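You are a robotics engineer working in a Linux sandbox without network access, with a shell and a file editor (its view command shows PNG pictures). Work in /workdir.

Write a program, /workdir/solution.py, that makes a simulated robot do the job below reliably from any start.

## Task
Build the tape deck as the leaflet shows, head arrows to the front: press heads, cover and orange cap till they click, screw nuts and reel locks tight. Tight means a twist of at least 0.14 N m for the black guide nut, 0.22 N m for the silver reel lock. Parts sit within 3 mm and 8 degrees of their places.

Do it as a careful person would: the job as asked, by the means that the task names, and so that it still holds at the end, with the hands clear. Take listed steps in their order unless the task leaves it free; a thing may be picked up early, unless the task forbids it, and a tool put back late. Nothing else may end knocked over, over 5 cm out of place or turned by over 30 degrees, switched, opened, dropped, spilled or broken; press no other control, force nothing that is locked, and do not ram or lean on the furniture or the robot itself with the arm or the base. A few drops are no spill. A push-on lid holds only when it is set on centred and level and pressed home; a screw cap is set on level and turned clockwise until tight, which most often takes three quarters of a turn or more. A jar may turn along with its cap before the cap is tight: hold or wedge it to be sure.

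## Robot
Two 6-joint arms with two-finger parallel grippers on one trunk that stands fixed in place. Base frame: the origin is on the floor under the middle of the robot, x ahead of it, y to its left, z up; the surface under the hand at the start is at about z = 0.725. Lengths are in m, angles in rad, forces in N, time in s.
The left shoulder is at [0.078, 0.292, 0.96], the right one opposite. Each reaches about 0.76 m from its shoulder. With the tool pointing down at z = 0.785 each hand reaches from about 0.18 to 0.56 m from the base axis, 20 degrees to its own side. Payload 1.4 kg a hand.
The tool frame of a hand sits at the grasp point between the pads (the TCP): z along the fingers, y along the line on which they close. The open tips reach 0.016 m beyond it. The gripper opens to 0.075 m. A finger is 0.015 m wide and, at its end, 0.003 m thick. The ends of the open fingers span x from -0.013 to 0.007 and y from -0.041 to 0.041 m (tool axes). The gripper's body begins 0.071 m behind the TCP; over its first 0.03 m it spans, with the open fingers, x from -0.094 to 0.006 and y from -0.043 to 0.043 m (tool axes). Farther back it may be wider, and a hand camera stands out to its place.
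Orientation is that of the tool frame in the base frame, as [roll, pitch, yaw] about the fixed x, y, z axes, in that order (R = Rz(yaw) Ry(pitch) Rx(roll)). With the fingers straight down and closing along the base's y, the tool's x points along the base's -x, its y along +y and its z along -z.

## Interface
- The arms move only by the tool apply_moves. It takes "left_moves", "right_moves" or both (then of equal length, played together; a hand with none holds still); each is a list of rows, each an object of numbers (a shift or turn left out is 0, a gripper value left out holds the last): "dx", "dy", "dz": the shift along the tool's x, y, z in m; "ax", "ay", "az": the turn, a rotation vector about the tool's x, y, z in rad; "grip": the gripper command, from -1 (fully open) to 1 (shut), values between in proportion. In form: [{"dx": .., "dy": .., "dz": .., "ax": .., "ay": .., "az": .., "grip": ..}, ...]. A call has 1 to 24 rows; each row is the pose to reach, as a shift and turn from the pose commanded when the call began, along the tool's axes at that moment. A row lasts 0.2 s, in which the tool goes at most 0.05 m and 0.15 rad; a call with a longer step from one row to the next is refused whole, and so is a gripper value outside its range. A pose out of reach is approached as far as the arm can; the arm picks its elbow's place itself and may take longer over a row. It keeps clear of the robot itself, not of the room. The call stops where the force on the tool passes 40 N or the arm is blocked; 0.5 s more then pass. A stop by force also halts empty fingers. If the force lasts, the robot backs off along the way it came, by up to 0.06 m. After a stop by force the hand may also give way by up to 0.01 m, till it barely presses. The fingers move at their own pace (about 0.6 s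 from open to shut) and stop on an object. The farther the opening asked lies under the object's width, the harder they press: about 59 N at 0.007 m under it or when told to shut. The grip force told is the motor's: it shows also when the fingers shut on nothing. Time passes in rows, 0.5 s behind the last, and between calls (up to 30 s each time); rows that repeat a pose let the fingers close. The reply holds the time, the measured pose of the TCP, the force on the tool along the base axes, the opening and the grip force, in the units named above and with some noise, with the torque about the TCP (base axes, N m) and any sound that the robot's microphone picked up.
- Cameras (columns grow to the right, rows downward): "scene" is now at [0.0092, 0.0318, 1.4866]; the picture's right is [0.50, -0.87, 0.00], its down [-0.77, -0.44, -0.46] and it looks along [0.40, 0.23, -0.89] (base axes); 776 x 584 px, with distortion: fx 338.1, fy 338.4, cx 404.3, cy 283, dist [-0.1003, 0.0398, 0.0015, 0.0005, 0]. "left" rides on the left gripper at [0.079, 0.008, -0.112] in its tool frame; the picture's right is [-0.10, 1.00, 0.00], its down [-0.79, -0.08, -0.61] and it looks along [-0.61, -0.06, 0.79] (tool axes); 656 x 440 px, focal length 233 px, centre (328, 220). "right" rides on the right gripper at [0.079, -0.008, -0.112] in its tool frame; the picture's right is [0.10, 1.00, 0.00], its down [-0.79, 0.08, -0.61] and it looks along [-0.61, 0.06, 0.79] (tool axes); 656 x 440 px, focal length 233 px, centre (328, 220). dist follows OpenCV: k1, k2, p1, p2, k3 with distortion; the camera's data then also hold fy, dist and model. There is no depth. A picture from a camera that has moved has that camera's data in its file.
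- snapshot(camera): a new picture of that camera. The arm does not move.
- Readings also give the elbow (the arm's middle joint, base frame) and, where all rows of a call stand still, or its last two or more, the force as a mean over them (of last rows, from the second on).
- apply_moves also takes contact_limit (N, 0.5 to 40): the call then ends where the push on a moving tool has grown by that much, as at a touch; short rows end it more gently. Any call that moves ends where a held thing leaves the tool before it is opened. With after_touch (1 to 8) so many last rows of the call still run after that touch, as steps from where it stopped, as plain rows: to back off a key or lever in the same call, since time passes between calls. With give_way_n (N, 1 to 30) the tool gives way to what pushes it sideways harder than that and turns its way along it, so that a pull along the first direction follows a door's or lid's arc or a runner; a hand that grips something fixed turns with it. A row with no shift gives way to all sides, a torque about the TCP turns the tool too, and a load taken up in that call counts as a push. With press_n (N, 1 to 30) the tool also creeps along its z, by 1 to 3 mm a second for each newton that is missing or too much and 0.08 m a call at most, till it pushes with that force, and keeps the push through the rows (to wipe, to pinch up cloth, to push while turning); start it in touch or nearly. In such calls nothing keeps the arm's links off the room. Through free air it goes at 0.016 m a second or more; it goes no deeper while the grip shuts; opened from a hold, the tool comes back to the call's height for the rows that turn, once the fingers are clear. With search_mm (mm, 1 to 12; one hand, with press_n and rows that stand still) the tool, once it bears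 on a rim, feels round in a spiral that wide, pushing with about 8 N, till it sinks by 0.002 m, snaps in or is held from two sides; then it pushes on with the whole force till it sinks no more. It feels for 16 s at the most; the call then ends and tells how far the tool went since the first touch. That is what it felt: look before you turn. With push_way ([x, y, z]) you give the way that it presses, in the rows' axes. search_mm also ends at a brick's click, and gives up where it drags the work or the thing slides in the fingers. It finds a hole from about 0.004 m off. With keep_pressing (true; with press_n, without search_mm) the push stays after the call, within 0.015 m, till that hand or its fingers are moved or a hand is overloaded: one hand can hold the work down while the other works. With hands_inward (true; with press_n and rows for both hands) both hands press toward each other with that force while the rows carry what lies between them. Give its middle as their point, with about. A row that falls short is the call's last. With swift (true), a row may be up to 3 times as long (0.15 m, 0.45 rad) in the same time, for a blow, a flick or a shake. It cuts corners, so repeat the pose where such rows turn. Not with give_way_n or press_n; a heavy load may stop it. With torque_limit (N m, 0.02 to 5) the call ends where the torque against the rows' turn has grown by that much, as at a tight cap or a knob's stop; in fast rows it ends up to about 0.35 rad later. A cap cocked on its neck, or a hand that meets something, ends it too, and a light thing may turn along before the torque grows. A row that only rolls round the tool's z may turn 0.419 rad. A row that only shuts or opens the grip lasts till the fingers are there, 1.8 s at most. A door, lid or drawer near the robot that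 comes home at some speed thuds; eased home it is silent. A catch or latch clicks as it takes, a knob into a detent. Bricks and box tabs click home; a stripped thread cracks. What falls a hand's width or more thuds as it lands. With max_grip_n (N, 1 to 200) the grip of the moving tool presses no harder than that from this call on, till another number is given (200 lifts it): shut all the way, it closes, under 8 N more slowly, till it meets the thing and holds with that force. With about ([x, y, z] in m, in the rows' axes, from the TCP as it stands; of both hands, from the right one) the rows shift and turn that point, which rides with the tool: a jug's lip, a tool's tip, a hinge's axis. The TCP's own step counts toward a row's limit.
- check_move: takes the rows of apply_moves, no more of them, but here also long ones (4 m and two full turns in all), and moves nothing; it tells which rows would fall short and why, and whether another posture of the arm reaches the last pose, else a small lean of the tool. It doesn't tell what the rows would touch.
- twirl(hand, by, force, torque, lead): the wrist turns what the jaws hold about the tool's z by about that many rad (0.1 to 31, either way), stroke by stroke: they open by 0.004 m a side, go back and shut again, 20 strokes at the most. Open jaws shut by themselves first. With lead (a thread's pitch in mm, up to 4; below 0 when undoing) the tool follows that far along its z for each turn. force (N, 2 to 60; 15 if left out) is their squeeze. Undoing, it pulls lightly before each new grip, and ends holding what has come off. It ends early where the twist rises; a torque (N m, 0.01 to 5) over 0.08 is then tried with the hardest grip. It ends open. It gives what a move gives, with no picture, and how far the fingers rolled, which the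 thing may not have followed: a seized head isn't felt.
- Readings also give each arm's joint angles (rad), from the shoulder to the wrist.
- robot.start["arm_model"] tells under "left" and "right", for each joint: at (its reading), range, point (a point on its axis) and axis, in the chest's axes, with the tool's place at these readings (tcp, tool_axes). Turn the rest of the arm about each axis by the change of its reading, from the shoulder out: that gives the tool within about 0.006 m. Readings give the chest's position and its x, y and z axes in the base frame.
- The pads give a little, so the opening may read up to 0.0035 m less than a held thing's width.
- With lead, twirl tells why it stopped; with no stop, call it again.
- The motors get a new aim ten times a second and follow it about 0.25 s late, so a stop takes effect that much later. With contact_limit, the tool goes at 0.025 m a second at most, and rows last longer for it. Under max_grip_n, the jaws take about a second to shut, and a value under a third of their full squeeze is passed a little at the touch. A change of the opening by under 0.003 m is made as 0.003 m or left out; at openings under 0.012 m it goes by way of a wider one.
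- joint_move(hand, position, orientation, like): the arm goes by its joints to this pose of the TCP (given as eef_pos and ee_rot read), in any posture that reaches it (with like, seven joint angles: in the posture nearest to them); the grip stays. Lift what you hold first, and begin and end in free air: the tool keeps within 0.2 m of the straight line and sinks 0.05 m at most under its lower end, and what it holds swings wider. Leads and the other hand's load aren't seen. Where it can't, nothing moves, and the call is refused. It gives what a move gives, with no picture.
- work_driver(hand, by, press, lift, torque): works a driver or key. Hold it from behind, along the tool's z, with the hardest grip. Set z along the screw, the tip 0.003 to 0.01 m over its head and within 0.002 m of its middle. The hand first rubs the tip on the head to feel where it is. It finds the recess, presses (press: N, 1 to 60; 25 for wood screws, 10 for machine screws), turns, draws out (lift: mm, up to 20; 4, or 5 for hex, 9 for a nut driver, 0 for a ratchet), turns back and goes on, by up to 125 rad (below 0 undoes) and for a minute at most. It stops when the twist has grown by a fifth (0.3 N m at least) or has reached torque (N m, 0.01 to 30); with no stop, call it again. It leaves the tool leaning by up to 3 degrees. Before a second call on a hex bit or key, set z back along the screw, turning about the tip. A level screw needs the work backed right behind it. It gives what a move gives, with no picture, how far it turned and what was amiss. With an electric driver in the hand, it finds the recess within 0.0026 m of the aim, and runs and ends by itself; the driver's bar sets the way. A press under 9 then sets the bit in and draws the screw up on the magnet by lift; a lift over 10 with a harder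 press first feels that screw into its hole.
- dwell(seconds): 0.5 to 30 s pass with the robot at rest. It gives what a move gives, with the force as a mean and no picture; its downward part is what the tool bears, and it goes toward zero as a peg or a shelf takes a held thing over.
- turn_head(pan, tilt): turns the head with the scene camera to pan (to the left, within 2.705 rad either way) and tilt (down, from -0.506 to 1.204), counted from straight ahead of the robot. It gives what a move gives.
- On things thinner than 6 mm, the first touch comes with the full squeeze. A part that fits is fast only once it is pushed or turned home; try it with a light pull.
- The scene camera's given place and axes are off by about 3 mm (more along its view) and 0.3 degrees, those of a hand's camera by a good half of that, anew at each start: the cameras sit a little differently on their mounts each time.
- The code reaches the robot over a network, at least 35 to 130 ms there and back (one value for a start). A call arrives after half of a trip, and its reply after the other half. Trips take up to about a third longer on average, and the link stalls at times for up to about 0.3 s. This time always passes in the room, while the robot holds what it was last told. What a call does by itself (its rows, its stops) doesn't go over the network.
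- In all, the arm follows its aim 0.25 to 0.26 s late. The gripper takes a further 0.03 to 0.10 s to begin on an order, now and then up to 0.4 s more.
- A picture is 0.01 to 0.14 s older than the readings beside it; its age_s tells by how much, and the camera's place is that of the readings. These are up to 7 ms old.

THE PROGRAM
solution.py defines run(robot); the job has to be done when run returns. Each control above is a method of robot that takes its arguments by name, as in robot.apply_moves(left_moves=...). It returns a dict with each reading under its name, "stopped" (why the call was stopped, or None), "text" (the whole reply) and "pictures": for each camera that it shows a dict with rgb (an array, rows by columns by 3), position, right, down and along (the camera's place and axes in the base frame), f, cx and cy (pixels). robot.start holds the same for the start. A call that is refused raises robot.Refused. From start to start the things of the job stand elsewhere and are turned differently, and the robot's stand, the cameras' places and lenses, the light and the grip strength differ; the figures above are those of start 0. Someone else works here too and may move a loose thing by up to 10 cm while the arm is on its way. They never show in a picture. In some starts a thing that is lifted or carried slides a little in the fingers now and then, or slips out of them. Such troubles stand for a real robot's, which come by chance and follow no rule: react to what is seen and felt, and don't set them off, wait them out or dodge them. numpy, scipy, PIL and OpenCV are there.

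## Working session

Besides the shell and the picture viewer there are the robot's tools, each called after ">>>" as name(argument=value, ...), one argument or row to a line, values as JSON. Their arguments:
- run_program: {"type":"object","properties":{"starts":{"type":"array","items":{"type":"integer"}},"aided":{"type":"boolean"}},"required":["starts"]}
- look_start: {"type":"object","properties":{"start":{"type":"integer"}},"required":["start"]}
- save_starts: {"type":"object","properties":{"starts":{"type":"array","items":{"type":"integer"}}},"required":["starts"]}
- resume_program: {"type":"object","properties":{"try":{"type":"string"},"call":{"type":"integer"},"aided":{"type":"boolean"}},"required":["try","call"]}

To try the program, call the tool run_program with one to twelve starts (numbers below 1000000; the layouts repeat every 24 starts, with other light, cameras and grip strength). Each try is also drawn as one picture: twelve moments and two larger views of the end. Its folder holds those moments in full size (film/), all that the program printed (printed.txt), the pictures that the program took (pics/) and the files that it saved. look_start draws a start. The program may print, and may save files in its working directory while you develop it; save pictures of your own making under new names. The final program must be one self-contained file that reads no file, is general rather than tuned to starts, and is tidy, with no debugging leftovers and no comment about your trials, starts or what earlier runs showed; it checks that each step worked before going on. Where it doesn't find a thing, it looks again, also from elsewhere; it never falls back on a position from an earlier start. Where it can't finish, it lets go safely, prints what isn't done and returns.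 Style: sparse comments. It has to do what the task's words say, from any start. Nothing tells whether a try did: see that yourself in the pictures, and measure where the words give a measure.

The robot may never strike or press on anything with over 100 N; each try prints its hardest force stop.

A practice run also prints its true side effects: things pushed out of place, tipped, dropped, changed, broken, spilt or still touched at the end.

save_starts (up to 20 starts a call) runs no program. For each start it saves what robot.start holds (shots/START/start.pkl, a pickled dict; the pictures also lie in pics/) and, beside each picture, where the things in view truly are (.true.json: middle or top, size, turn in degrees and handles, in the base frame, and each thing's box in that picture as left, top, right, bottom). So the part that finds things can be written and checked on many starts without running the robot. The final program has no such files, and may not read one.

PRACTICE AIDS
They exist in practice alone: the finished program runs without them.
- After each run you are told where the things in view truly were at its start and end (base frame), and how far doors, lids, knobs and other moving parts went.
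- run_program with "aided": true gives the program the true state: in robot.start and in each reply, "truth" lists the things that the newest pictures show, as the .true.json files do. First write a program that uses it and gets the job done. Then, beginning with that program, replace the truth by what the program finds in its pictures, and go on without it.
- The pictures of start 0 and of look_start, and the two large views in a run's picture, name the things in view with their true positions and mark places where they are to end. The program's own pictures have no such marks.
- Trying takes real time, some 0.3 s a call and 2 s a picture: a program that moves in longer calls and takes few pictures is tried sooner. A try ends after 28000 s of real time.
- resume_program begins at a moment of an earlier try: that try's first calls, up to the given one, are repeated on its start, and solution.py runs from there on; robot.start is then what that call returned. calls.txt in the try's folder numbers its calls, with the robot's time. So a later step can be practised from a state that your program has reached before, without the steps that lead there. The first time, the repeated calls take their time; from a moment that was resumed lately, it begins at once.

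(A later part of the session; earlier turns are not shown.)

```bash
cd /workdir; cat src/50_look.py; cat src/45_plan.py
```

```text
# ---------------------------------------------------------------- what is where

GOOD = .45  # the score from which a part counts as recognised


class Workplace:
    """Keeps track of the deck, the loose parts and the part in the hand."""

    def __init__(self, robot):
        self.robot = robot
        self.arms = [Arm(robot, side) for side in ("left", "right")]
        self.arm = self.board = self.view = None
        self.todo, self.done = list(LEAFLET), []
        self.rig = DECK  # with the parts that are done
        self.sightings, self.mistakes = [], []
        self.held = None  # the part in the fingers, in the camera's frame
        self.taken = None  # its pose when that was last known well
        self.lost = {}  # where parts of a kind have left the fingers

    @property
    def deck(self):
        return self.arm.calibration.deck

    @property
    def camera(self):
        return self.arm.calibration.camera(self.arm.q)

    @property
    def load(self):
        return Part(self.held.kind, self.camera @ self.held.pose)

    def seat(self, step):
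        return self.deck @ step.seat

    def offset(self, step):
        """Where the held part's foot is, from its place."""
        return self.load.pose[:3, 3] - self.seat(step)[:3, 3]

    def built(self):
        return sum((step.kind.shape.solids.at(self.seat(step)) for step in self.done), Solids())

    def hand(self):
        return gripper(self.arm.opening).at(self.arm.pose)

    def fixtures(self):
        return self.rig.solids.at(self.deck) + STAND.at(self.board) + BODY

    def ground(self):
        return TABLE + BOARD.solids.at(self.board)

    def needed(self, kind):
        return sum(step.kind is kind for step in self.todo) - bool(self.held and self.held.kind is kind)

    def loose(self):
        """The best sightings that agree with each other and with the leaflet's count."""
        parts = []
        for part in sorted(self.sightings, key=lambda part: -part.merit):
            if (sum(other.kind is part.kind for other in parts) < self.needed(part.kind)
                    and not any(part.overlaps(other) for other in parts)):
                parts.append(part)
        return parts

    def missing(self, kinds):
        found = [part.kind for part in self.loose() if part.score > GOOD]
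        return [kind for kind in kinds if found.count(kind) < self.needed(kind)]

    def forget(self, part):
        self.sightings = [other for other in self.sightings if not other.overlaps(part)]

    def give_up(self, part):
        self.forget(part)
        self.mistakes.append(part)

    def tick_off(self):
        step = self.todo.pop(0)
        self.done.append(step)
        self.rig = self.rig.carrying(step.kind.shape.solids.at(step.seat))
        self.sightings = [part for part in self.sightings if norm((part.centre - self.seat(step)[:3, 3])[:2]) > 10]

    def planner(self, part=None):
        others = [other.solids for other in self.loose() if part is None or not other.overlaps(part)]
        return Planner(self.arm, self.view, self.rig, self.ground(), sum(others, self.fixtures()), part)

    def go(self, **options):
        stopped = self.arm.go(**options)
        if stopped:
            raise Setback(stopped)

    def orient(self):
        """Finds the deck with the scene camera, and calibrates the nearer arm on it."""
        for arm in self.arms:
            arm.park()
            arm.go()
        for pan in (.5, 0, -.5, None):
            try:
                view = View(self.robot.snapshot(camera="scene")["pictures"]["scene"])
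                deck = find_deck(view, self.rig)
                board = find_board(view, deck)
                break
            except Setback:
                if pan is None:
                    raise
                self.robot.turn_head(pan=pan, tilt=1.)
        arm = self.arm = self.arm or self.arms[int(deck[1, 3] < 0)]
        self.board = spin(yaw_of(board), (*board[:2, 3], BOARD_Z))
        arm.calibration.deck = spin(yaw_of(deck), (*deck[:2, 3], DECK_Z))
        arm.calibration.forget()
        for k, (shift, heading) in enumerate([((-90, 0, 175), 0), ((-80, 60, 115), -50), ((-80, -60, 115), 50)]):
            arm.travel(frame(self.deck[:3, 3] + shift) @ tool_turn(heading * DEG, 10 * DEG), CRUISE)
            arm.wait(2)
            self.go()
            self.view = arm.snapshot()
            if k == 0:
                doubt = arm.calibration.doubt(arm.q)
                arm.calibration.saw(arm.q, lock_on(self.view, self.rig, self.deck, doubt, self.hand()))
                arm.calibration.forget()
                self.view.pose = self.camera
            if self.align() < .6:
                raise Setback("the hand's camera does not find the deck")
            if k == 0:
                slate = self.rig.faces["slate"][:, :3]
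                slate = slate[self.view.shows(self.deck, slate, self.hand() + self.built())]
                arm.gain = SLATE / np.median(self.view.pick(self.view.rgb, self.deck, slate), axis=0)

    def align(self):
        """Corrects the calibration by the deck in the last picture; gives the share of its edges that were found."""
        calibration, q, step = self.arm.calibration, self.arm.q, self.todo[0]
        cover = self.load if self.held else Part(step.kind, self.seat(step))
        doubt = calibration.doubt(q)
        fit = self.view.fit(self.rig, self.deck, doubt, self.hand() + cover.solids)
        surprise = twist(self.deck, fit.pose)
        if surprise @ np.linalg.solve(doubt, surprise) > 40:
            return 0
        if fit.share >= (.6 if fit.hits >= 40 else .7) and fit.hits >= 15:
            calibration.saw(q, fit)
            self.view.pose = self.camera
        return fit.share

    def look(self):
        self.go()
        self.view = self.arm.snapshot()
        return self.align()

    def feel(self, height):
        """Sinks after a glide until the fingertips rest on a surface of this height; gives the correction that makes."""
        arm = self.arm
        arm.sink(fingertips(arm.goal, arm.jaws)[:, 2].min() - height - 4, 7)
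        arm.sink(11, 3)
        self.look()
        before, tips = arm.pose, fingertips(arm.pose, arm.opening)
        if abs(tips[:, 2].min() - height) < 5.5:
            arm.calibration.touched(arm.q, tips[tips[:, 2].argmin()], height)
            self.view.pose = self.camera
        return arm.pose @ inv(before)

    def feel_deck(self):
        """A touch on the deck's bare middle tells how far the fingertips are from the camera."""
        above = frame(self.deck[:3, 3]) @ grasp_axis(20, 0, 20 * DEG)
        self.arm.jaws = 20
        self.arm.travel(above, CRUISE)
        self.arm.glide(above)
        self.feel(self.deck[2, 3])

    def footing(self, part):
        """The point that the part rests over."""
        ground = self.ground().top(part.centre[None])[0]
        return np.array([*part.centre[:2], ground if abs(ground - part.low) < 6 else part.low])

    def floor_plan(self):
        """A grid of points on whatever a part may lie on."""
        xs, ys = np.arange(180, 740, 3.), self.board[1, 3] + np.arange(-600, 600, 3.)
        grid = np.stack(np.meshgrid(xs, ys, 0), -1)[:, :, 0]
        tops = (self.ground() + self.rig.solids.at(self.deck)).top(grid.reshape(-1, 3))
        grid[..., 2] = tops.reshape(grid.shape[:2])
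        return grid

    def match(self, view, blockers, kind, spot, reach, fallen):
        """How a part of this kind fits in best near the spot; it counts as fallen only if that fits clearly better."""
        part = recognise(view, kind, spot, reach, blockers, kind.standing)
        if fallen and kind.fallen and part.score < .7:
            ledge = spot[2] > BOARD_Z + 5 or np.ptp(self.ground().top(spot + (kind.radius + reach) * circle(8))) > 5
            other = recognise(view, kind, spot, reach, blockers, kind.fallen + (kind.leaning if ledge else []))
            part = other if other.score > 1.12 * part.score else part
        if self.ground().distance(part.solids.points) < -5 - 5 * kind.large:
            part.score /= 2
        if spot[2] > BOARD_Z + 5:
            part.score *= min(1, 1.3 - transparency(view, part, self.deck, self.hand()))
        return part

    def scan(self, view, blockers, floor, kinds, thorough=False):
        blockers = sum((part.solids for part in self.loose() if thorough and part.score > GOOD), blockers)
        for kind in kinds:
            for by_colour in (True, False)[:1 + thorough]:
                spots = [spot for spot in likely_spots(view, kind, floor, blockers, by_colour)
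                         if spot[2] < BOARD_Z + 5 or kind in self.lost]
                for spot in spots[:3 if kind.large and thorough else 5 if kind.turns or thorough else 9]:
                    part = self.match(view, blockers, kind, spot, max(12 if thorough else 7, kind.size[0] / 4.5), thorough)
                    if part.score > .25 and blockers.distance(part.centre[None]) > 3:
                        part.score *= .6 ** sum(other.kind is kind and other.overlaps(part) for other in self.mistakes)
                        self.sightings.append(part)

    def survey(self, kinds, near=None):
        """Looks over the table, each time where least is known, until these kinds of parts are found."""
        floor, planner = self.floor_plan(), self.planner()
        cells = floor[::8, ::8].reshape(-1, 3) + 8 * UP
        unknown = np.exp(-(norm(cells - self.board[:3, 3]) / 480) ** 4) * (1 + (cells[:, 2] > BOARD_Z))
        if near is not None:
            unknown = .2 * unknown + np.exp(-(norm((cells - near)[:, :2]) / 130) ** 2)
        unknown *= (cells[:, 2] < DECK_Z) | any(kind in self.lost for kind in kinds)
        lookouts = list(planner.lookouts(self.board[:3, 3]))
        covers = np.array([planner.seen(T, cells, gripper(self.arm.opening).at(T) + self.fixtures())
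                           * np.clip((400 - norm(cells - put(T, self.arm.calibration.lens()[:3, 3]))) / 80, 0, .9)
                           for T in lookouts])
        views = []
        for count in range(1, 15):
            k = (covers @ unknown).argmax()
            unknown = unknown * (1 - covers[k])
            covers[k] = 0
            self.arm.travel(lookouts[k], CRUISE)
            self.arm.wait(2)
            self.look()
            views.append((self.view, self.hand() + self.fixtures()))
            self.scan(*views[-1], floor, [kind for kind in KINDS if self.needed(kind)])
            while views and (near is not None or count >= 6):
                self.scan(*views.pop(), floor, self.missing(kinds), thorough=True)
            if not self.missing(kinds):
                break

    def inspect(self, part):
        """Replaces what was known of the part's surroundings by a close look; gives the part as it shows now."""
        self.look()
        view, blockers = self.view, self.hand() + self.fixtures()
        blockers = sum((other.solids for other in self.loose() if not other.overlaps(part)), blockers)
        self.forget(part)
        spot, ray = self.footing(part), part.centre - view.pose[:3, 3]
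        guesses = [self.match(view, blockers, kind, spot, 8, False)
                   for kind in KINDS if self.needed(kind) and kind is not part.kind]
        spots = [spot + ray * (level - spot[2]) / ray[2] for level in (TABLE_Z, BOARD_Z) if 5 < abs(level - spot[2]) < 20]
        spots = [spot] + [other for other in spots if abs(self.ground().top(other[None])[0] - other[2]) < 1]
        found = max((self.match(view, blockers, part.kind, spot, 12, True) for spot in spots), key=lambda guess: guess.score)
        self.sightings = [other for other in self.sightings if other.kind is not part.kind or not other.overlaps(found)]
        self.sightings += [guess for guess in guesses + [found] if guess.score > .3]
        if found in self.loose():
            return found
        self.mistakes.append(part)
        self.scan(view, blockers, self.floor_plan(), [part.kind])

    def watch_load(self, shifts):
        """Finds the held part between the fingers; the doubts are along the heading, across it and upwards."""
        kind, blockers = self.held.kind, self.hand() + self.fixtures()
        turns = (.5, 2, 3) if kind.turns else (.5, 1, .01) if self.load.upright else (.5, 2, 2)
        doubt, guesses = spread(shifts, turns, heading_of(self.arm.pose)), []
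        for slide in (0, 4.5, -4.5, -9):
            pose = self.view.fit(kind.shape, lift(self.camera @ self.taken, slide), doubt, blockers, (4, 3, 2, 2)).pose
            score = self.view.score(kind.shape, pose[None], blockers)[0]
            guesses.append(Part(kind, inv(self.camera) @ pose, score / (1.5 if slide else 1)))
        self.held = max(guesses, key=lambda guess: guess.score)

    def sitting(self, step):
        """The step's part as it shows on its pin in the last picture."""
        blockers, kind = self.hand() + self.built(), step.kind
        poses = np.array([self.seat(step) @ spin(turn, (0, 0, height))
                          for height in np.arange(0, step.pin) for turn in ((0, np.pi) if kind.turns else [0])])
        pose = poses[self.view.score(kind.shape, poses, blockers).argmax()]
        doubt = spread((.4, .4, 2), (.5, .5, 2 if kind.turns else .01))
        pose = self.view.fit(kind.shape, pose, doubt, blockers, (3, 2)).pose
        return Part(kind, pose, self.view.score(kind.shape, pose[None], blockers)[0])


# ---------------------------------------------------------------- planning

CRUISE = 880.  # the TCP's height on its way
ABOVE = 45.  # how far above its grip the hand looks at a part
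HEADINGS = np.arange(0, 360, 15) * DEG
PITCHES = np.arange(-45, 51, 5) * DEG


def grasp(centre, low, heading, pitch):
    """The tool aims at the centre, with the lowest corner of its fingertips at the height low."""
    depth = (centre[2] - low - 7.5 * abs(np.sin(pitch))) / np.cos(pitch)
    return frame(centre) @ tool_turn(heading, pitch) @ frame((0, 0, depth - 16))


def grasp_axis(low, heading, pitch):
    """A grasp of something that stands on the origin."""
    return grasp((low + 6 * np.cos(pitch) + 7.5 * abs(np.sin(pitch))) * UP, low, heading, pitch)


class Hold:
    """A pose of the tool, how wide its fingers are to open there, and how awkward that is."""

    def __init__(self, pose=None, opening=0., cost=np.inf):
        self.pose, self.opening, self.cost = pose, opening, cost


class Planner:
    """Chooses holds that the arm reaches with room to spare, and from which its camera sees the work."""

    def __init__(self, arm, view, rig, ground, things, part=None):
        self.arm, self.view, self.rig, self.ground, self.things, self.part = arm, view, rig, ground, things, part
        self.deck, self.slack = arm.calibration.deck, 0

    def strain(self, T, rise=30.):
        q, lifted = (self.arm.calibration.reading(lift(T, height)) for height in (0, rise))
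        room = min(leeway(q), leeway(lifted) + .06)
        return 3 / room + 4 * abs(q[5]) + 10 * abs(q[4]) + 3 * norm(q - self.arm.q) if room > .06 else np.inf

    def risk(self, T, opening):
        hand = (gripper(opening) + CAMERA_BOX).at(T)
        gaps = np.array([hand.at(frame(4 * UP)).clearance(self.ground), hand.clearance(self.things) + self.slack])
        return (40 / gaps).sum() if gaps.min() > 1.5 else np.inf

    def seen(self, T, points, blockers):
        return self.view.moved(T @ self.arm.calibration.lens()).shows(np.eye(4), points, blockers)

    def part_unseen(self, T):
        points = self.part.centre + self.part.kind.size.min() / 3 * circle(6)
        return 60 * (~self.seen(lift(T, ABOVE), points, self.things)).mean()

    def vantage(self, T):
        """From where to look at the part before taking it with the tool at T, if that is known; None if out of reach."""
        if T is not None and self.part_unseen(T) <= 15:
            return lift(T, ABOVE)
        turn = tool_turn(self.arm.bearing(self.part.centre), 0) if T is None else T
        poses = [frame(self.part.centre) @ tool_turn(heading, pitch) for heading in HEADINGS for pitch in PITCHES]
        costs = [self.strain(A, ABOVE) for A in poses]
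        costs = [cost + 5 * self.part_unseen(A) + self.risk(lift(A, ABOVE), 40) + 20 * norm(twist(turn, A)[3:])
                 if cost < np.inf else cost for cost, A in zip(costs, poses)]
        return lift(poses[np.argmin(costs)], ABOVE) if min(costs) < np.inf else None

    def deck_unseen(self, step, T):
        points, T = put(self.deck, self.rig.edges[::4, :3]), lift(T, 20)
        blockers = gripper(25).at(T) + step.kind.shape.solids.at(lift(self.deck @ step.seat, step.pin))
        return 600 / (self.seen(T, points[norm(points - T[:3, 3]) < 200], blockers).sum() + 5)

    def best(self, poses, width, blindness=None):
        best = Hold()
        for strain, T in sorted(((self.strain(T), T) for T in poses), key=lambda pair: pair[0]):
            if strain >= best.cost - 15:
                break
            strain += blindness(T) if blindness else 0
            for margin in (18, 12, 7):
                if strain + 120 / margin < best.cost - 8:
                    cost = strain + 120 / margin + self.risk(T, width + margin)
                    if cost < best.cost:
                        best = Hold(T, width + margin, cost)
        return best

    def direct(self, step):
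        """Holds that take the upright part and set it on its place."""
        kind, seat = step.kind, self.deck @ step.seat
        turns = [spin(turn) for turn in kind.turns or HEADINGS]
        sides = {0: 0}
        if kind.turns == [0]:
            sides = {90: 0, -90: 0, 0: 25, 180: 25}
        shifts = {(0, 0, 0): 0, (0, 0, 4): 20, (3.5, 0, 7): 80}
        grips = [(abs(pitch) / DEG + sides[side] + shifts[shift], spin(side * DEG) @ frame(shift) @ grasp_axis(kind.tips, 0, pitch))
                 for pitch in PITCHES[PITCHES > -.3] for shift in shifts for side in sides
                 if kind.tips + shift[2] < kind.size[2] - 3]
        best = np.inf, None, None
        for extra, grip in sorted(grips, key=lambda pair: pair[0]):
            if extra + 60 < best[0]:
                width = self.part.width(self.part.pose @ grip)
                take = self.best([self.part.pose @ turn @ grip for turn in turns], width, self.part_unseen)
                if extra + take.cost + 30 < best[0]:
                    place = self.best([seat @ turn @ grip for turn in turns], width, partial(self.deck_unseen, step))
                    if extra + take.cost + place.cost < best[0]:
                        best = extra + take.cost + place.cost, take, place
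        return best[1:]

    def free_spots(self):
        """Poses on the table where a part can be set down."""
        spots = corners((245, 295), np.arange(-300, 301, 50), [TABLE_Z]) + self.arm.linkage.base * (0, 1, 0)
        room = np.array([self.things.distance(spot[None] + 12 * UP) for spot in spots])
        return [spin(heading, spot) for spot in spots[room > min(75, .8 * room.max())] for heading in HEADINGS[::2]]

    def free_spot(self, pitch, width):
        grip = grasp_axis(2, 0, np.clip(pitch, *PITCHES[[0, -1]]))
        return self.best([spot @ grip for spot in self.free_spots()], width)

    def transfer(self, grips, targets):
        """The best holds that take the cover with one of the grips and set it down in one of the poses."""
        best = np.inf, None, None
        for grip in grips:
            width = self.part.width(self.part.pose @ grip)
            takes = [self.part.pose @ spin(turn) @ grip for turn in COVER.turns]
            take = self.best([T for T in takes if T[2, 2] < -.5 and abs(T[2, 1]) < .87], width, self.part_unseen)
            if take.cost < best[0]:
                place = self.best([T @ grip for T in targets], width)
                if take.cost + place.cost < best[0]:
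                    best = take.cost + place.cost, take, place
        return best[1:]

    def wedge(self, cover, blindness=None):
        """The usual hold on a cover that leans on its legs; the lower finger slides along the ground to get under it."""
        hold = self.best([lift(cover @ grasp_axis(COVER.tips, heading, 0), 12) for heading in (0, np.pi)], 38, blindness)
        return hold if hold.pose is None else Hold(lift(hold.pose, -12), 54, hold.cost)

    def stand_cover_up(self):
        take = self.wedge(self.part.pose, self.part_unseen)
        if take.pose is None or tilt_of(self.part.pose) > 62 * DEG:
            return None, None
        return take, self.free_spot(0, 38)

    def lean_cover(self):
        """Holds that pinch the cover's upper edge and lean it on its legs."""
        grips = [inv(rolled(90)) @ grasp(np.array([along, -22, 14]), 6, heading, pitch)
                 for along in (0, -18, 18) for heading in (0, np.pi) for pitch in PITCHES[PITCHES > -.4]]
        targets = [spot @ resting(COVER, rolled(48), np.zeros(3)) for spot in self.free_spots()]
        return self.transfer(grips, [T for T in targets if self.wedge(T).cost < 60])

    def roll_cover_over(self):
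        """Holds that take the overturned cover by a leg and lay it on its side."""
        grips = [rolled(180) @ grasp(np.array([49, 0, -5]), -13, heading, pitch)
                 for heading in (-np.pi / 2, np.pi / 2) for pitch in PITCHES[[0, 2, -4, -2]]]
        targets = [spot @ resting(COVER, rolled(roll), np.zeros(3)) for spot in self.free_spots() for roll in (-90, 90)]
        return self.transfer(grips, targets) if tilt_of(self.part.pose) > 110 * DEG else (None, None)

    def by_table(self):
        """Holds that take the part and set it down on the table, more upright than it was."""
        part, axis = self.part, self.part.pose[:3, 2]
        tilt = tilt_of(part.pose)
        if np.sin(tilt) > .3:
            headings = np.arctan2(axis[1], axis[0]) + HEADINGS[::6]
        else:
            headings = yaw_of(part.pose) + HEADINGS[::6 if part.kind.turns else 1]
        wanted = np.pi / 2 if tilt > 150 * DEG else 0
        toppling = np.arctan2(*part.kind.size[[0, 2]])
        spots = [self.free_spot(pitch, part.kind.size[0]) for pitch in PITCHES]
        best = np.inf, None, None
        for heading in headings:
            for pitch in PITCHES:
                for raised in (0, 4, 8):
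                    low = max(part.low + 1.5, part.centre[2] - 13) + raised
                    T = grasp(part.centre + max(0, low + 8 - part.centre[2]) * UP, low, heading, pitch)
                    tilts = np.array([tilt_of(tool_turn(0, then) @ inv(T) @ part.pose) for then in PITCHES])
                    misses = np.minimum(tilts, np.pi - tilts) if part.kind.reversible else np.abs(tilts - wanted)
                    costs = 300 * np.minimum(misses / toppling, 1) ** 2 + [spot.cost for spot in spots] + 8 * raised
                    if costs.min() + 25 < best[0] and part.width(T) < 55 and low < part.centre[2] + 3:
                        take = self.best([T], part.width(T), self.part_unseen)
                        if costs.min() + take.cost < best[0]:
                            best = costs.min() + take.cost, take, spots[costs.argmin()]
        return best[1:]

    def holds(self, step):
        """Where to take the part, where to put it, and whether that is its place; None if there is no way."""
        part, tilt = self.part, tilt_of(self.part.pose) / DEG
        ways = [] if part.kind.large else [self.by_table]
        if part.kind is COVER:
            ways = [self.stand_cover_up, self.lean_cover, self.roll_cover_over]
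        for self.slack in (0, 3, 6):
            take, place = self.direct(step) if tilt < (38 if part.kind.large else 10) else (None, None)
            if take and part.upright and self.seen(take.pose, part.centre[None], self.things).all():
                return take, place, True
            if take:
                return take, self.free_spot(pitch_of(inv(part.pose) @ take.pose), part.width(take.pose)), False
            for way in ways:
                take, place = way()
                if take:
                    return take, place, False

    def overlook(self, step):
        """From where to look at a step's place."""
        foot = lift(self.deck @ step.seat, ABOVE)[:3, 3]
        poses = [frame(foot) @ grasp_axis(step.kind.tips, heading, pitch)
                 for heading in HEADINGS[::2] for pitch in PITCHES[PITCHES >= 0][::2]]
        return self.best(poses, step.kind.size[:2].min(), partial(self.deck_unseen, step))

    def free_headings(self, foot, low, pitch, opening):
        """The longest run of headings, counter-clockwise, through which the hand can turn about an upright axis."""
        runs = [[]]
        for heading in self.arm.bearing(foot) + np.arange(-130, 131, 10) * DEG:
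            T = frame(foot) @ grasp_axis(low, heading, pitch)
            if self.strain(T, 0) + self.risk(T, opening) < 80:
                runs[-1].append(heading)
            else:
                runs.append([])
        return max(runs, key=len)

    def lookouts(self, middle):
        for point in corners((250, 360, 470, 580), middle[1] + np.arange(-450, 451, 75), [CRUISE]):
            for turn in (-1.2, -.6, 0, .6, 1.2):
                for pitch in (0, .25, .5, .7):
                    T = frame(point) @ tool_turn(self.arm.bearing(point) + turn, pitch)
                    if self.strain(T, 0) + self.risk(T, 75) < 45:
                        yield T
                        break
```

```bash
cd /workdir; cat src/10_base.py; cat src/40_arm.py
```

```text
"""Builds the tape deck. Lengths are in mm, angles in rad, poses are 4x4 matrices in the base frame."""
import copy
from functools import cached_property, partial

import cv2
import numpy as np
from scipy.ndimage import gaussian_filter1d
from scipy.spatial import ConvexHull
from scipy.spatial.transform import Rotation

DEG = np.pi / 180
UP = np.array([0., 0., 1.])
TABLE_Z, BOARD_Z, DECK_Z = 725., 737., 787.


class Setback(Exception):
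    """Something went wrong that another attempt may get past."""


# ---------------------------------------------------------------- geometry

def frame(at=(0, 0, 0), turn=(0, 0, 0)):
    T = np.eye(4)
    T[:3, :3] = cv2.Rodrigues(np.array(turn, float))[0]
    T[:3, 3] = at
    return T


def spin(angle, at=(0, 0, 0)):
    return frame(at, (0, 0, angle))


def rolled(degrees):
    return frame(turn=(degrees * DEG, 0, 0))


def inv(T):
    return np.linalg.inv(T)


def put(T, points):
    return np.asarray(points, float) @ T[:3, :3].T + T[:3, 3]


def twist(A, B):
    """Shift and turn from pose A to pose B, in the axes they are given in."""
    return np.r_[B[:3, 3] - A[:3, 3], Rotation.from_matrix(B[:3, :3] @ A[:3, :3].T).as_rotvec()]


def nudge(T, step):
    moved = frame(T[:3, 3] + step[:3], step[3:])
    moved[:3, :3] = moved[:3, :3] @ T[:3, :3]
    return moved


def lift(T, height):
    return frame((0, 0, height)) @ T


def swing(T, centre, turn):
    return frame(centre, turn) @ frame(-np.asarray(centre)) @ T


def norm(v):
    return np.linalg.norm(v, axis=-1)


def wrap(angle):
    return (angle + np.pi) % (2 * np.pi) - np.pi


def yaw_of(T):
    return np.arctan2(T[1, 0], T[0, 0])


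def tilt_of(T):
    return np.arccos(np.clip(T[2, 2], -1, 1))


def circle(n):
    a = (np.arange(n) + .5) * 2 * np.pi / n
    return np.c_[np.cos(a), np.sin(a), np.zeros(n)]


def corners(xs, ys, zs):
    return np.array([(x, y, z) for x in xs for y in ys for z in zs], float)


class Solids:
    """Convex pieces, as bounding planes and as points on their edges."""
    FACES = 20

    def __init__(self, planes=None, points=None):
        self.planes = np.zeros((0, self.FACES, 4)) if planes is None else planes
        self.points = np.zeros((0, 3)) if points is None else points

    @classmethod
    def hull(cls, points):
        points = np.asarray(points, float)
        planes = np.unique(ConvexHull(points).equations.round(4), axis=0)
        on = np.abs(points @ planes[:, :3].T + planes[:, 3]) < .05
        outline = [points]
        for i, j in zip(*np.nonzero(np.triu(on.astype(int) @ on.T >= 2, 1))):
            outline.append(np.linspace(points[i], points[j], int(norm(points[i] - points[j]) / 14) + 2)[1:-1])
        return cls(np.resize(planes, (1, cls.FACES, 4)), np.vstack(outline))

    def __add__(self, other):
        return Solids(np.concatenate([self.planes, other.planes]), np.vstack([self.points, other.points]))

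    def at(self, T):
        return Solids(self.planes @ inv(T), put(T, self.points))

    def distance(self, points):
        if not len(self.planes) or not len(points):
            return np.inf
        return (self.planes[..., :3] @ points.T + self.planes[..., 3:]).max(1).min()

    def clearance(self, other):
        return min(self.distance(other.points), other.distance(self.points))

    def top(self, points):
        """The height of the highest piece over or under each point."""
        heights = np.zeros(len(points))
        for planes in self.planes:
            rise = planes[:, 2] + 1e-9
            cut = -(points[:, :2] @ planes[:, :2].T + planes[:, 3]) / rise
            high, low = cut[:, rise > 0].min(1), cut[:, rise < 0].max(1)
            heights = np.where(high > low, np.maximum(heights, high), heights)
        return heights

    def hides(self, eye, points, margin):
        start = (self.planes[..., :3] @ eye + self.planes[..., 3] - margin)[..., None]
        slope = self.planes[..., :3] @ (points - eye).T + 1e-9
        cut = -start / slope
        enter = np.where(slope < 0, cut, 0).max(1)
        return (enter < np.minimum(np.where(slope > 0, cut, 1).min(1), 1)).any(0)


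# ---------------------------------------------------------------- arm

DOWN = frame(turn=(0, np.pi, 0))
LINKS = np.array([(0, 0, 0), (20, 0, 0), (0, 0, 264), (245, 0, 60), (0, 0, -74), (0, 0, 0)], float)
AXES = np.eye(3)[[2, 1, 1, 1, 0, 2]]
WRIST = np.array([-44, 0, -166.3])
LOWEST = np.array([-2.5, -1.5, -1.33, -3.1, -1.5, -2.06])
HIGHEST = np.array([2.5, 2.05, 1.48, -.035, 1.5, 2.06])
STIFFNESS = np.array([80, 80, 80, 10, 10, 10]) * 1e3
FRICTION = np.array([.2, .45, .6, .45, .3, .2]) * DEG  # how far a joint lags before it slides
FLEX = np.array([.1, .17, .08, .09, .09, .09])  # give beyond the motor, for each unit of lag under load
HAND_WEIGHT, HAND_LEVER = 6.4, 100.
SHAKE = np.array([.2, .24, -.4, .4, .4, .4]) * DEG
RUN_UP = 2 * FRICTION + np.array([.35, .6, .6, .6, .5, .5]) * DEG


def tool_turn(heading, pitch):
    """Fingers down, then leaning towards the heading; they close across it."""
    return spin(heading) @ frame(turn=(0, -pitch, 0)) @ DOWN


def heading_of(tool):
    return np.arctan2(-tool[0, 1], tool[1, 1])


def pitch_of(tool):
    return np.arcsin(tool[:3, 2] @ spin(heading_of(tool))[:3, 0])


def backed(tool, distance):
    """The tool raised by so much between the planes of its pads."""
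    way = UP - tool[2, 1] * tool[:3, 1]
    return frame(distance * way / norm(way)) @ tool


class Linkage:
    def __init__(self, side):
        self.base = np.array([60., 300. if side == "left" else -300., 960.])

    def joints(self, q):
        T, frames = frame(self.base), []
        for link, axis, angle in zip(LINKS, AXES, q):
            T = T @ frame(link, axis * angle)
            frames.append(T)
        return frames

    def forward(self, q):
        return self.joints(q)[-1] @ frame(WRIST) @ DOWN

    def jacobian(self, q, point):
        frames = np.array(self.joints(q))
        axes = np.einsum("nij,nj->ni", frames[:, :3, :3], AXES)
        return np.c_[np.cross(axes, point - frames[:, :3, 3]), axes].T

    def angles(self, T):
        R = T[:3, :3] @ DOWN[:3, :3]
        wrist = T[:3, 3] - R @ WRIST - self.base
        turn = np.arctan2(wrist[1], wrist[0])
        R = spin(-turn)[:3, :3] @ R
        pitch = np.arctan2(R[0, 2], R[2, 2])
        out = norm(wrist[:2]) - LINKS[1, 0] - LINKS[4, 2] * np.sin(pitch)
        up = wrist[2] - LINKS[4, 2] * np.cos(pitch)
        upper, fore = norm(LINKS[2:4])
        bend = np.arccos(np.clip((out ** 2 + up ** 2 - upper ** 2 - fore ** 2) / (2 * upper * fore), -1, 1))
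        shoulder = np.arctan2(out, up) - np.arctan2(fore * np.sin(bend), upper + fore * np.cos(bend))
        elbow = bend - np.arctan2(LINKS[3, 0], LINKS[3, 2])
        return np.array([turn, shoulder, elbow, pitch - shoulder - elbow, -np.arcsin(R[1, 2]),
                         np.arctan2(R[1, 0], R[1, 1])])


def leeway(q):
    """How far the joints are from their limits; a straight elbow counts sooner."""
    return min((q - LOWEST - (0, 0, .25, 0, 0, 0)).min(), (HIGHEST - q).min())


def sag(q):
    """How far the joints give under the hand's weight."""
    angles = np.cumsum(q[1:4])
    reach = LINKS[2:5, 0] * np.cos(angles) + (LINKS[2:5, 2] - (0, 0, HAND_LEVER)) * np.sin(angles)
    levers = np.r_[0, np.cumsum(reach[::-1])[::-1], -HAND_LEVER * np.sin(q[4]) * np.cos(angles[2]), 0]
    return HAND_WEIGHT * levers * FLEX / STIFFNESS


def carried(T, point):
    """How the point shifts and turns with a shift and turn along the axes of the frame T."""
    R = T[:3, :3]
    return np.block([[R, np.cross(R.T, point - T[:3, 3]).T], [np.zeros((3, 3)), R]])


class Calibration:
    """Kalman filter for what lies between the motors' readings and the hand's true pose, reckoned from the deck."""
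    OFFSET, PLAY, BASE, MOUNT = (slice(k, k + 6) for k in range(0, 24, 6))
    PLAY_SIZE = np.array([.15, .08, .08, .13, .14, .14]) * DEG

    def __init__(self, linkage, mount):
        self.linkage, self.mount = linkage, mount
        self.deck, self.base = np.eye(4), np.eye(4)
        self.x = np.zeros(24)
        self.forget()

    def forget(self):
        self.P = np.diag(np.r_[np.array([1.2, 1.2, 1.2, 2.5, 2.5, 2.5]) * DEG, self.PLAY_SIZE,
                               [7] * 3, np.array([.3, 1, .2]) * DEG, 1.3, 1.3, 2, [.2 * DEG] * 3] ** 2)

    def error(self, q):
        return self.x[self.OFFSET] + self.x[self.PLAY] + sag(q)

    def tool(self, q):
        return self.base @ self.linkage.forward(q + self.error(q))

    def lens(self):
        return self.mount @ frame(*self.x[self.MOUNT].reshape(2, 3))

    def camera(self, q):
        return self.tool(q) @ self.lens()

    def reading(self, T):
        q = self.linkage.angles(inv(self.base) @ T)
        return q - self.error(q)

    def moved(self, travel):
        keep = np.ones(24)
        keep[self.PLAY] = np.exp(-norm(travel) / .3)
        keep[6] *= np.exp(-abs(travel[0]) / .02)
        self.x *= keep
        self.P *= np.outer(keep, keep)
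        self.P[self.PLAY, self.PLAY] += np.diag(self.PLAY_SIZE ** 2 * (1 - keep[self.PLAY] ** 2))

    def sensitivity(self, q, point):
        """How a point that rides with the camera shifts and turns with each unknown."""
        joints = self.linkage.jacobian(q + self.error(q), put(inv(self.base), point))
        return np.c_[joints, joints, carried(frame(self.linkage.base), point), carried(self.camera(q), point)]

    def doubt(self, q):
        H = self.sensitivity(q, self.deck[:3, 3])
        return H @ self.P @ H.T + spread(.1, .02)

    def correct(self, change):
        self.x += change
        self.base = frame(self.x[self.BASE][:3]) @ swing(np.eye(4), self.linkage.base, self.x[self.BASE][3:])

    def saw(self, q, fit):
        doubt = self.doubt(q)
        gain = self.P @ self.sensitivity(q, self.deck[:3, 3]).T @ np.linalg.inv(doubt)
        self.P -= gain @ (doubt - fit.doubt) @ gain.T
        self.correct(-gain @ twist(self.deck, fit.pose))

    def touched(self, q, point, height):
        row = self.sensitivity(q, point)[2]
        row[self.MOUNT] = 0
        gain = self.P @ row / (row @ self.P @ row + .3 ** 2)
        self.P -= np.outer(gain, row @ self.P)
        self.correct(gain * (height - point[2]))


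class Arm:
    """Moves are queued as joint readings, and sent by go()."""

    def __init__(self, robot, side):
        self.robot, self.side = robot, side
        self.linkage = Linkage(side)
        self.aim = self.read_pose(robot.start)
        self.q = self.last = self.linkage.angles(self.aim)
        self.calibration = Calibration(self.linkage, inv(self.aim) @ lens_pose(robot.start["pictures"][side]))
        self.rows, self.heard, self.gain = [], "", 1.
        self.lead, self.glides = None, 0
        self.adrift = False  # a stop leaves the robot's own aim known only roughly
        self.read(robot.start)
        self.goal, self.jaws = self.pose, self.opening

    def read_pose(self, reply):
        turn = Rotation.from_euler("xyz", reply[self.side + "_ee_rot"])
        return frame(np.array(reply[self.side + "_eef_pos"]) * 1e3, turn.as_rotvec())

    def sense(self, T):
        q = self.linkage.angles(T)
        lag = self.linkage.angles(self.aim) - q
        q = q - FLEX * (lag - lag.clip(-FRICTION, FRICTION))
        self.calibration.moved(q - self.q)
        self.q = q

    def read(self, reply):
        """Takes in a reply; tells why its move ended early, if it did."""
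        stopped = reply.get("stopped") or next((key for key in reply if "out of reach" in key), None)
        if stopped:
            self.aim, self.adrift = self.read_pose(reply), True
        self.sense(self.read_pose(reply))
        self.opening, self.posture = reply[self.side + "_finger_gap"] * 1e3, list(reply[self.side + "_joint angles"])
        self.force = np.array(reply[self.side + "_contact_force"])
        self.torque = np.array(reply[self.side + "_ft_torque"])
        self.heard += str(reply.get("heard") or "")
        return stopped

    @property
    def pose(self):
        return self.calibration.tool(self.q)

    def bearing(self, point):
        return np.arctan2(*(point - self.linkage.base)[1::-1])

    def turn_to(self, heading):
        """The turn from the hand's heading to this one, the way round that the wrist can go."""
        ahead = self.bearing(self.goal[:3, 3])
        return wrap(heading - ahead) - wrap(heading_of(self.goal) - ahead)

    def solve(self, T):
        """Joint readings for the pose; the tool leans outwards as far as it must."""
        axis = spin(self.bearing(T[:3, 3]))[:3, 1]
        for lean in np.arange(0, 70, 1.) * DEG:
            q = self.calibration.reading(swing(T, T[:3, 3], -lean * axis))
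            if leeway(q) > 0:
                return q
        raise Setback("a pose is out of reach")

    def queue(self, q):
        self.last = np.clip(q, LOWEST + (0, 0, .06, 0, 0, 0), HIGHEST - .005)
        self.rows.append((self.last, self.jaws))

    def wait(self, rows=1):
        for _ in range(rows):
            self.queue(self.last)

    def fingers(self, opening):
        self.jaws = opening
        self.wait()

    def shake(self):
        """A dying wiggle, which leaves the joints in the middle of their friction."""
        q = self.last
        for share in (1, -1, .7, -.5, .3, 0):
            self.queue(q + share * SHAKE)

    def settle(self):
        """In free air, after a stop: tells the robot its aim afresh."""
        if self.adrift and not self.go():
            aim = self.linkage.forward(self.last)
            try:
                reply = self.robot.joint_move(hand=self.side, position=(aim[:3, 3] / 1e3).tolist(), like=self.posture,
                                              orientation=Rotation.from_matrix(aim[:3, :3]).as_euler("xyz").tolist())
            except self.robot.Refused:
                return
            self.aim, self.adrift = aim, False
            self.read(reply)

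    def line(self, T, pace=30):
        step = twist(self.goal, T)
        n = int(max(norm(step[:3]) / pace, norm(step[3:]) / .13)) + 1
        for k in range(1, n + 1):
            self.queue(self.solve(nudge(self.goal, step * k / n)))
        self.goal = T

    def glide(self, T):
        """Comes down to the pose with a run-up, so that each joint lags as it did before and as it will further down."""
        q = self.solve(T)
        way = q - self.solve(lift(T, -8))
        way = np.where(way < -1e-6, -1, 1) * np.maximum(np.abs(way), RUN_UP)
        if self.lead is None:
            self.lead = -np.sign(way) * FRICTION
        for share in (1, 1, .6, .3, .1, 0, 0):
            self.queue(q + self.lead + share * way)
        self.goal = T

    def learn(self):
        """After a glide through free air: notes how far the aim has to lead the joints."""
        self.goal, self.glides = self.pose, self.glides + 1
        self.lead = self.lead + (self.last - self.q - self.lead) / min(self.glides, 3)

    def sink(self, depth, pace, way=lift):
        """Goes on down after a glide."""
        for step in np.linspace(0, depth, int(abs(depth) / pace) + 2)[1:]:
            self.queue(self.solve(way(self.goal, -step)) + self.lead)
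        self.goal = way(self.goal, -depth)
        self.wait()

    def arc(self, centre, turn, pace):
        n = int(norm(turn) / pace) + 1
        for k in range(1, n + 1):
            self.queue(self.solve(swing(self.goal, centre, turn * k / n)))
        self.goal = swing(self.goal, centre, turn)

    def rise(self, height):
        if self.goal[2, 3] < height - 1:
            self.line(lift(self.goal, height - self.goal[2, 3]))

    def travel(self, T, height):
        """Up to the height, across by the joints, and down to the pose."""
        self.lead, self.glides = None, 0
        self.rise(height)
        self.settle()
        end = lift(T, max(0, height - T[2, 3]))
        a, b = self.last, self.solve(end)
        n = int(max(np.abs(b - a).max() / .125, norm(twist(self.goal, end)[3:]) / .125,
                    norm(end[:3, 3] - self.goal[:3, 3]) / 40)) + 1
        for k in range(1, n + 1):
            A = self.calibration.tool(a + (b - a) * k / n)
            self.queue(self.solve(lift(A, max(0, height - A[2, 3]))))
        self.goal = end
        self.line(T)

    def press(self, point, force):
        """Bears straight down on the point with this force (N), and eases off again."""
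        give = force * (1 + FLEX) * self.linkage.jacobian(self.q, point)[2] / STIFFNESS
        for share in (.3, .6, .85, 1, 1, 1, .7, .4, .2, .05):
            self.queue(self.q - share * give)
        self.goal = self.pose

    def go(self, **options):
        """Sends the queued rows; tells why the arm stopped early, if it did."""
        pending, self.rows = self.rows, []
        limit = np.array([50, .15]) * (3 if options.get("swift") else 1)
        while pending:
            rows, origin, before = [], inv(self.aim), np.zeros(6)
            while pending and len(rows) < 24:
                q, jaws = pending[0]
                T = self.linkage.forward(q)
                if (norm(twist(self.aim, T).reshape(2, 3)) > .95 * limit).any():
                    pending.insert(0, ((self.linkage.angles(self.aim) + q) / 2, jaws))
                    continue
                row = twist(np.eye(4), origin @ T)
                if (norm((row - before).reshape(2, 3)) > .99 * limit).any():
                    break
                pending.pop(0)
                self.aim, before = T, row
                rows.append(dict(zip(("dx", "dy", "dz", "ax", "ay", "az"), (row / ([1e3] * 3 + [1] * 3)).tolist()),
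                                 grip=float(np.clip(1 - jaws / 37.5, -1, 1))))
            stopped = self.read(self.robot.apply_moves(**{self.side + "_moves": rows}, **options))
            if stopped:
                self.last, self.goal = self.q, self.pose
                return stopped

    def park(self):
        self.rise(940)
        self.queue(np.array([1.3 if self.side == "left" else -1.3, -.2, 0, -.5, 0, 0]))
        self.goal = self.calibration.tool(self.last)

    def snapshot(self):
        picture = self.robot.snapshot(camera=self.side)["pictures"][self.side]
        self.sense(lens_pose(picture) @ inv(self.calibration.mount))
        return View(picture, self.calibration.camera(self.q), self.gain)
```

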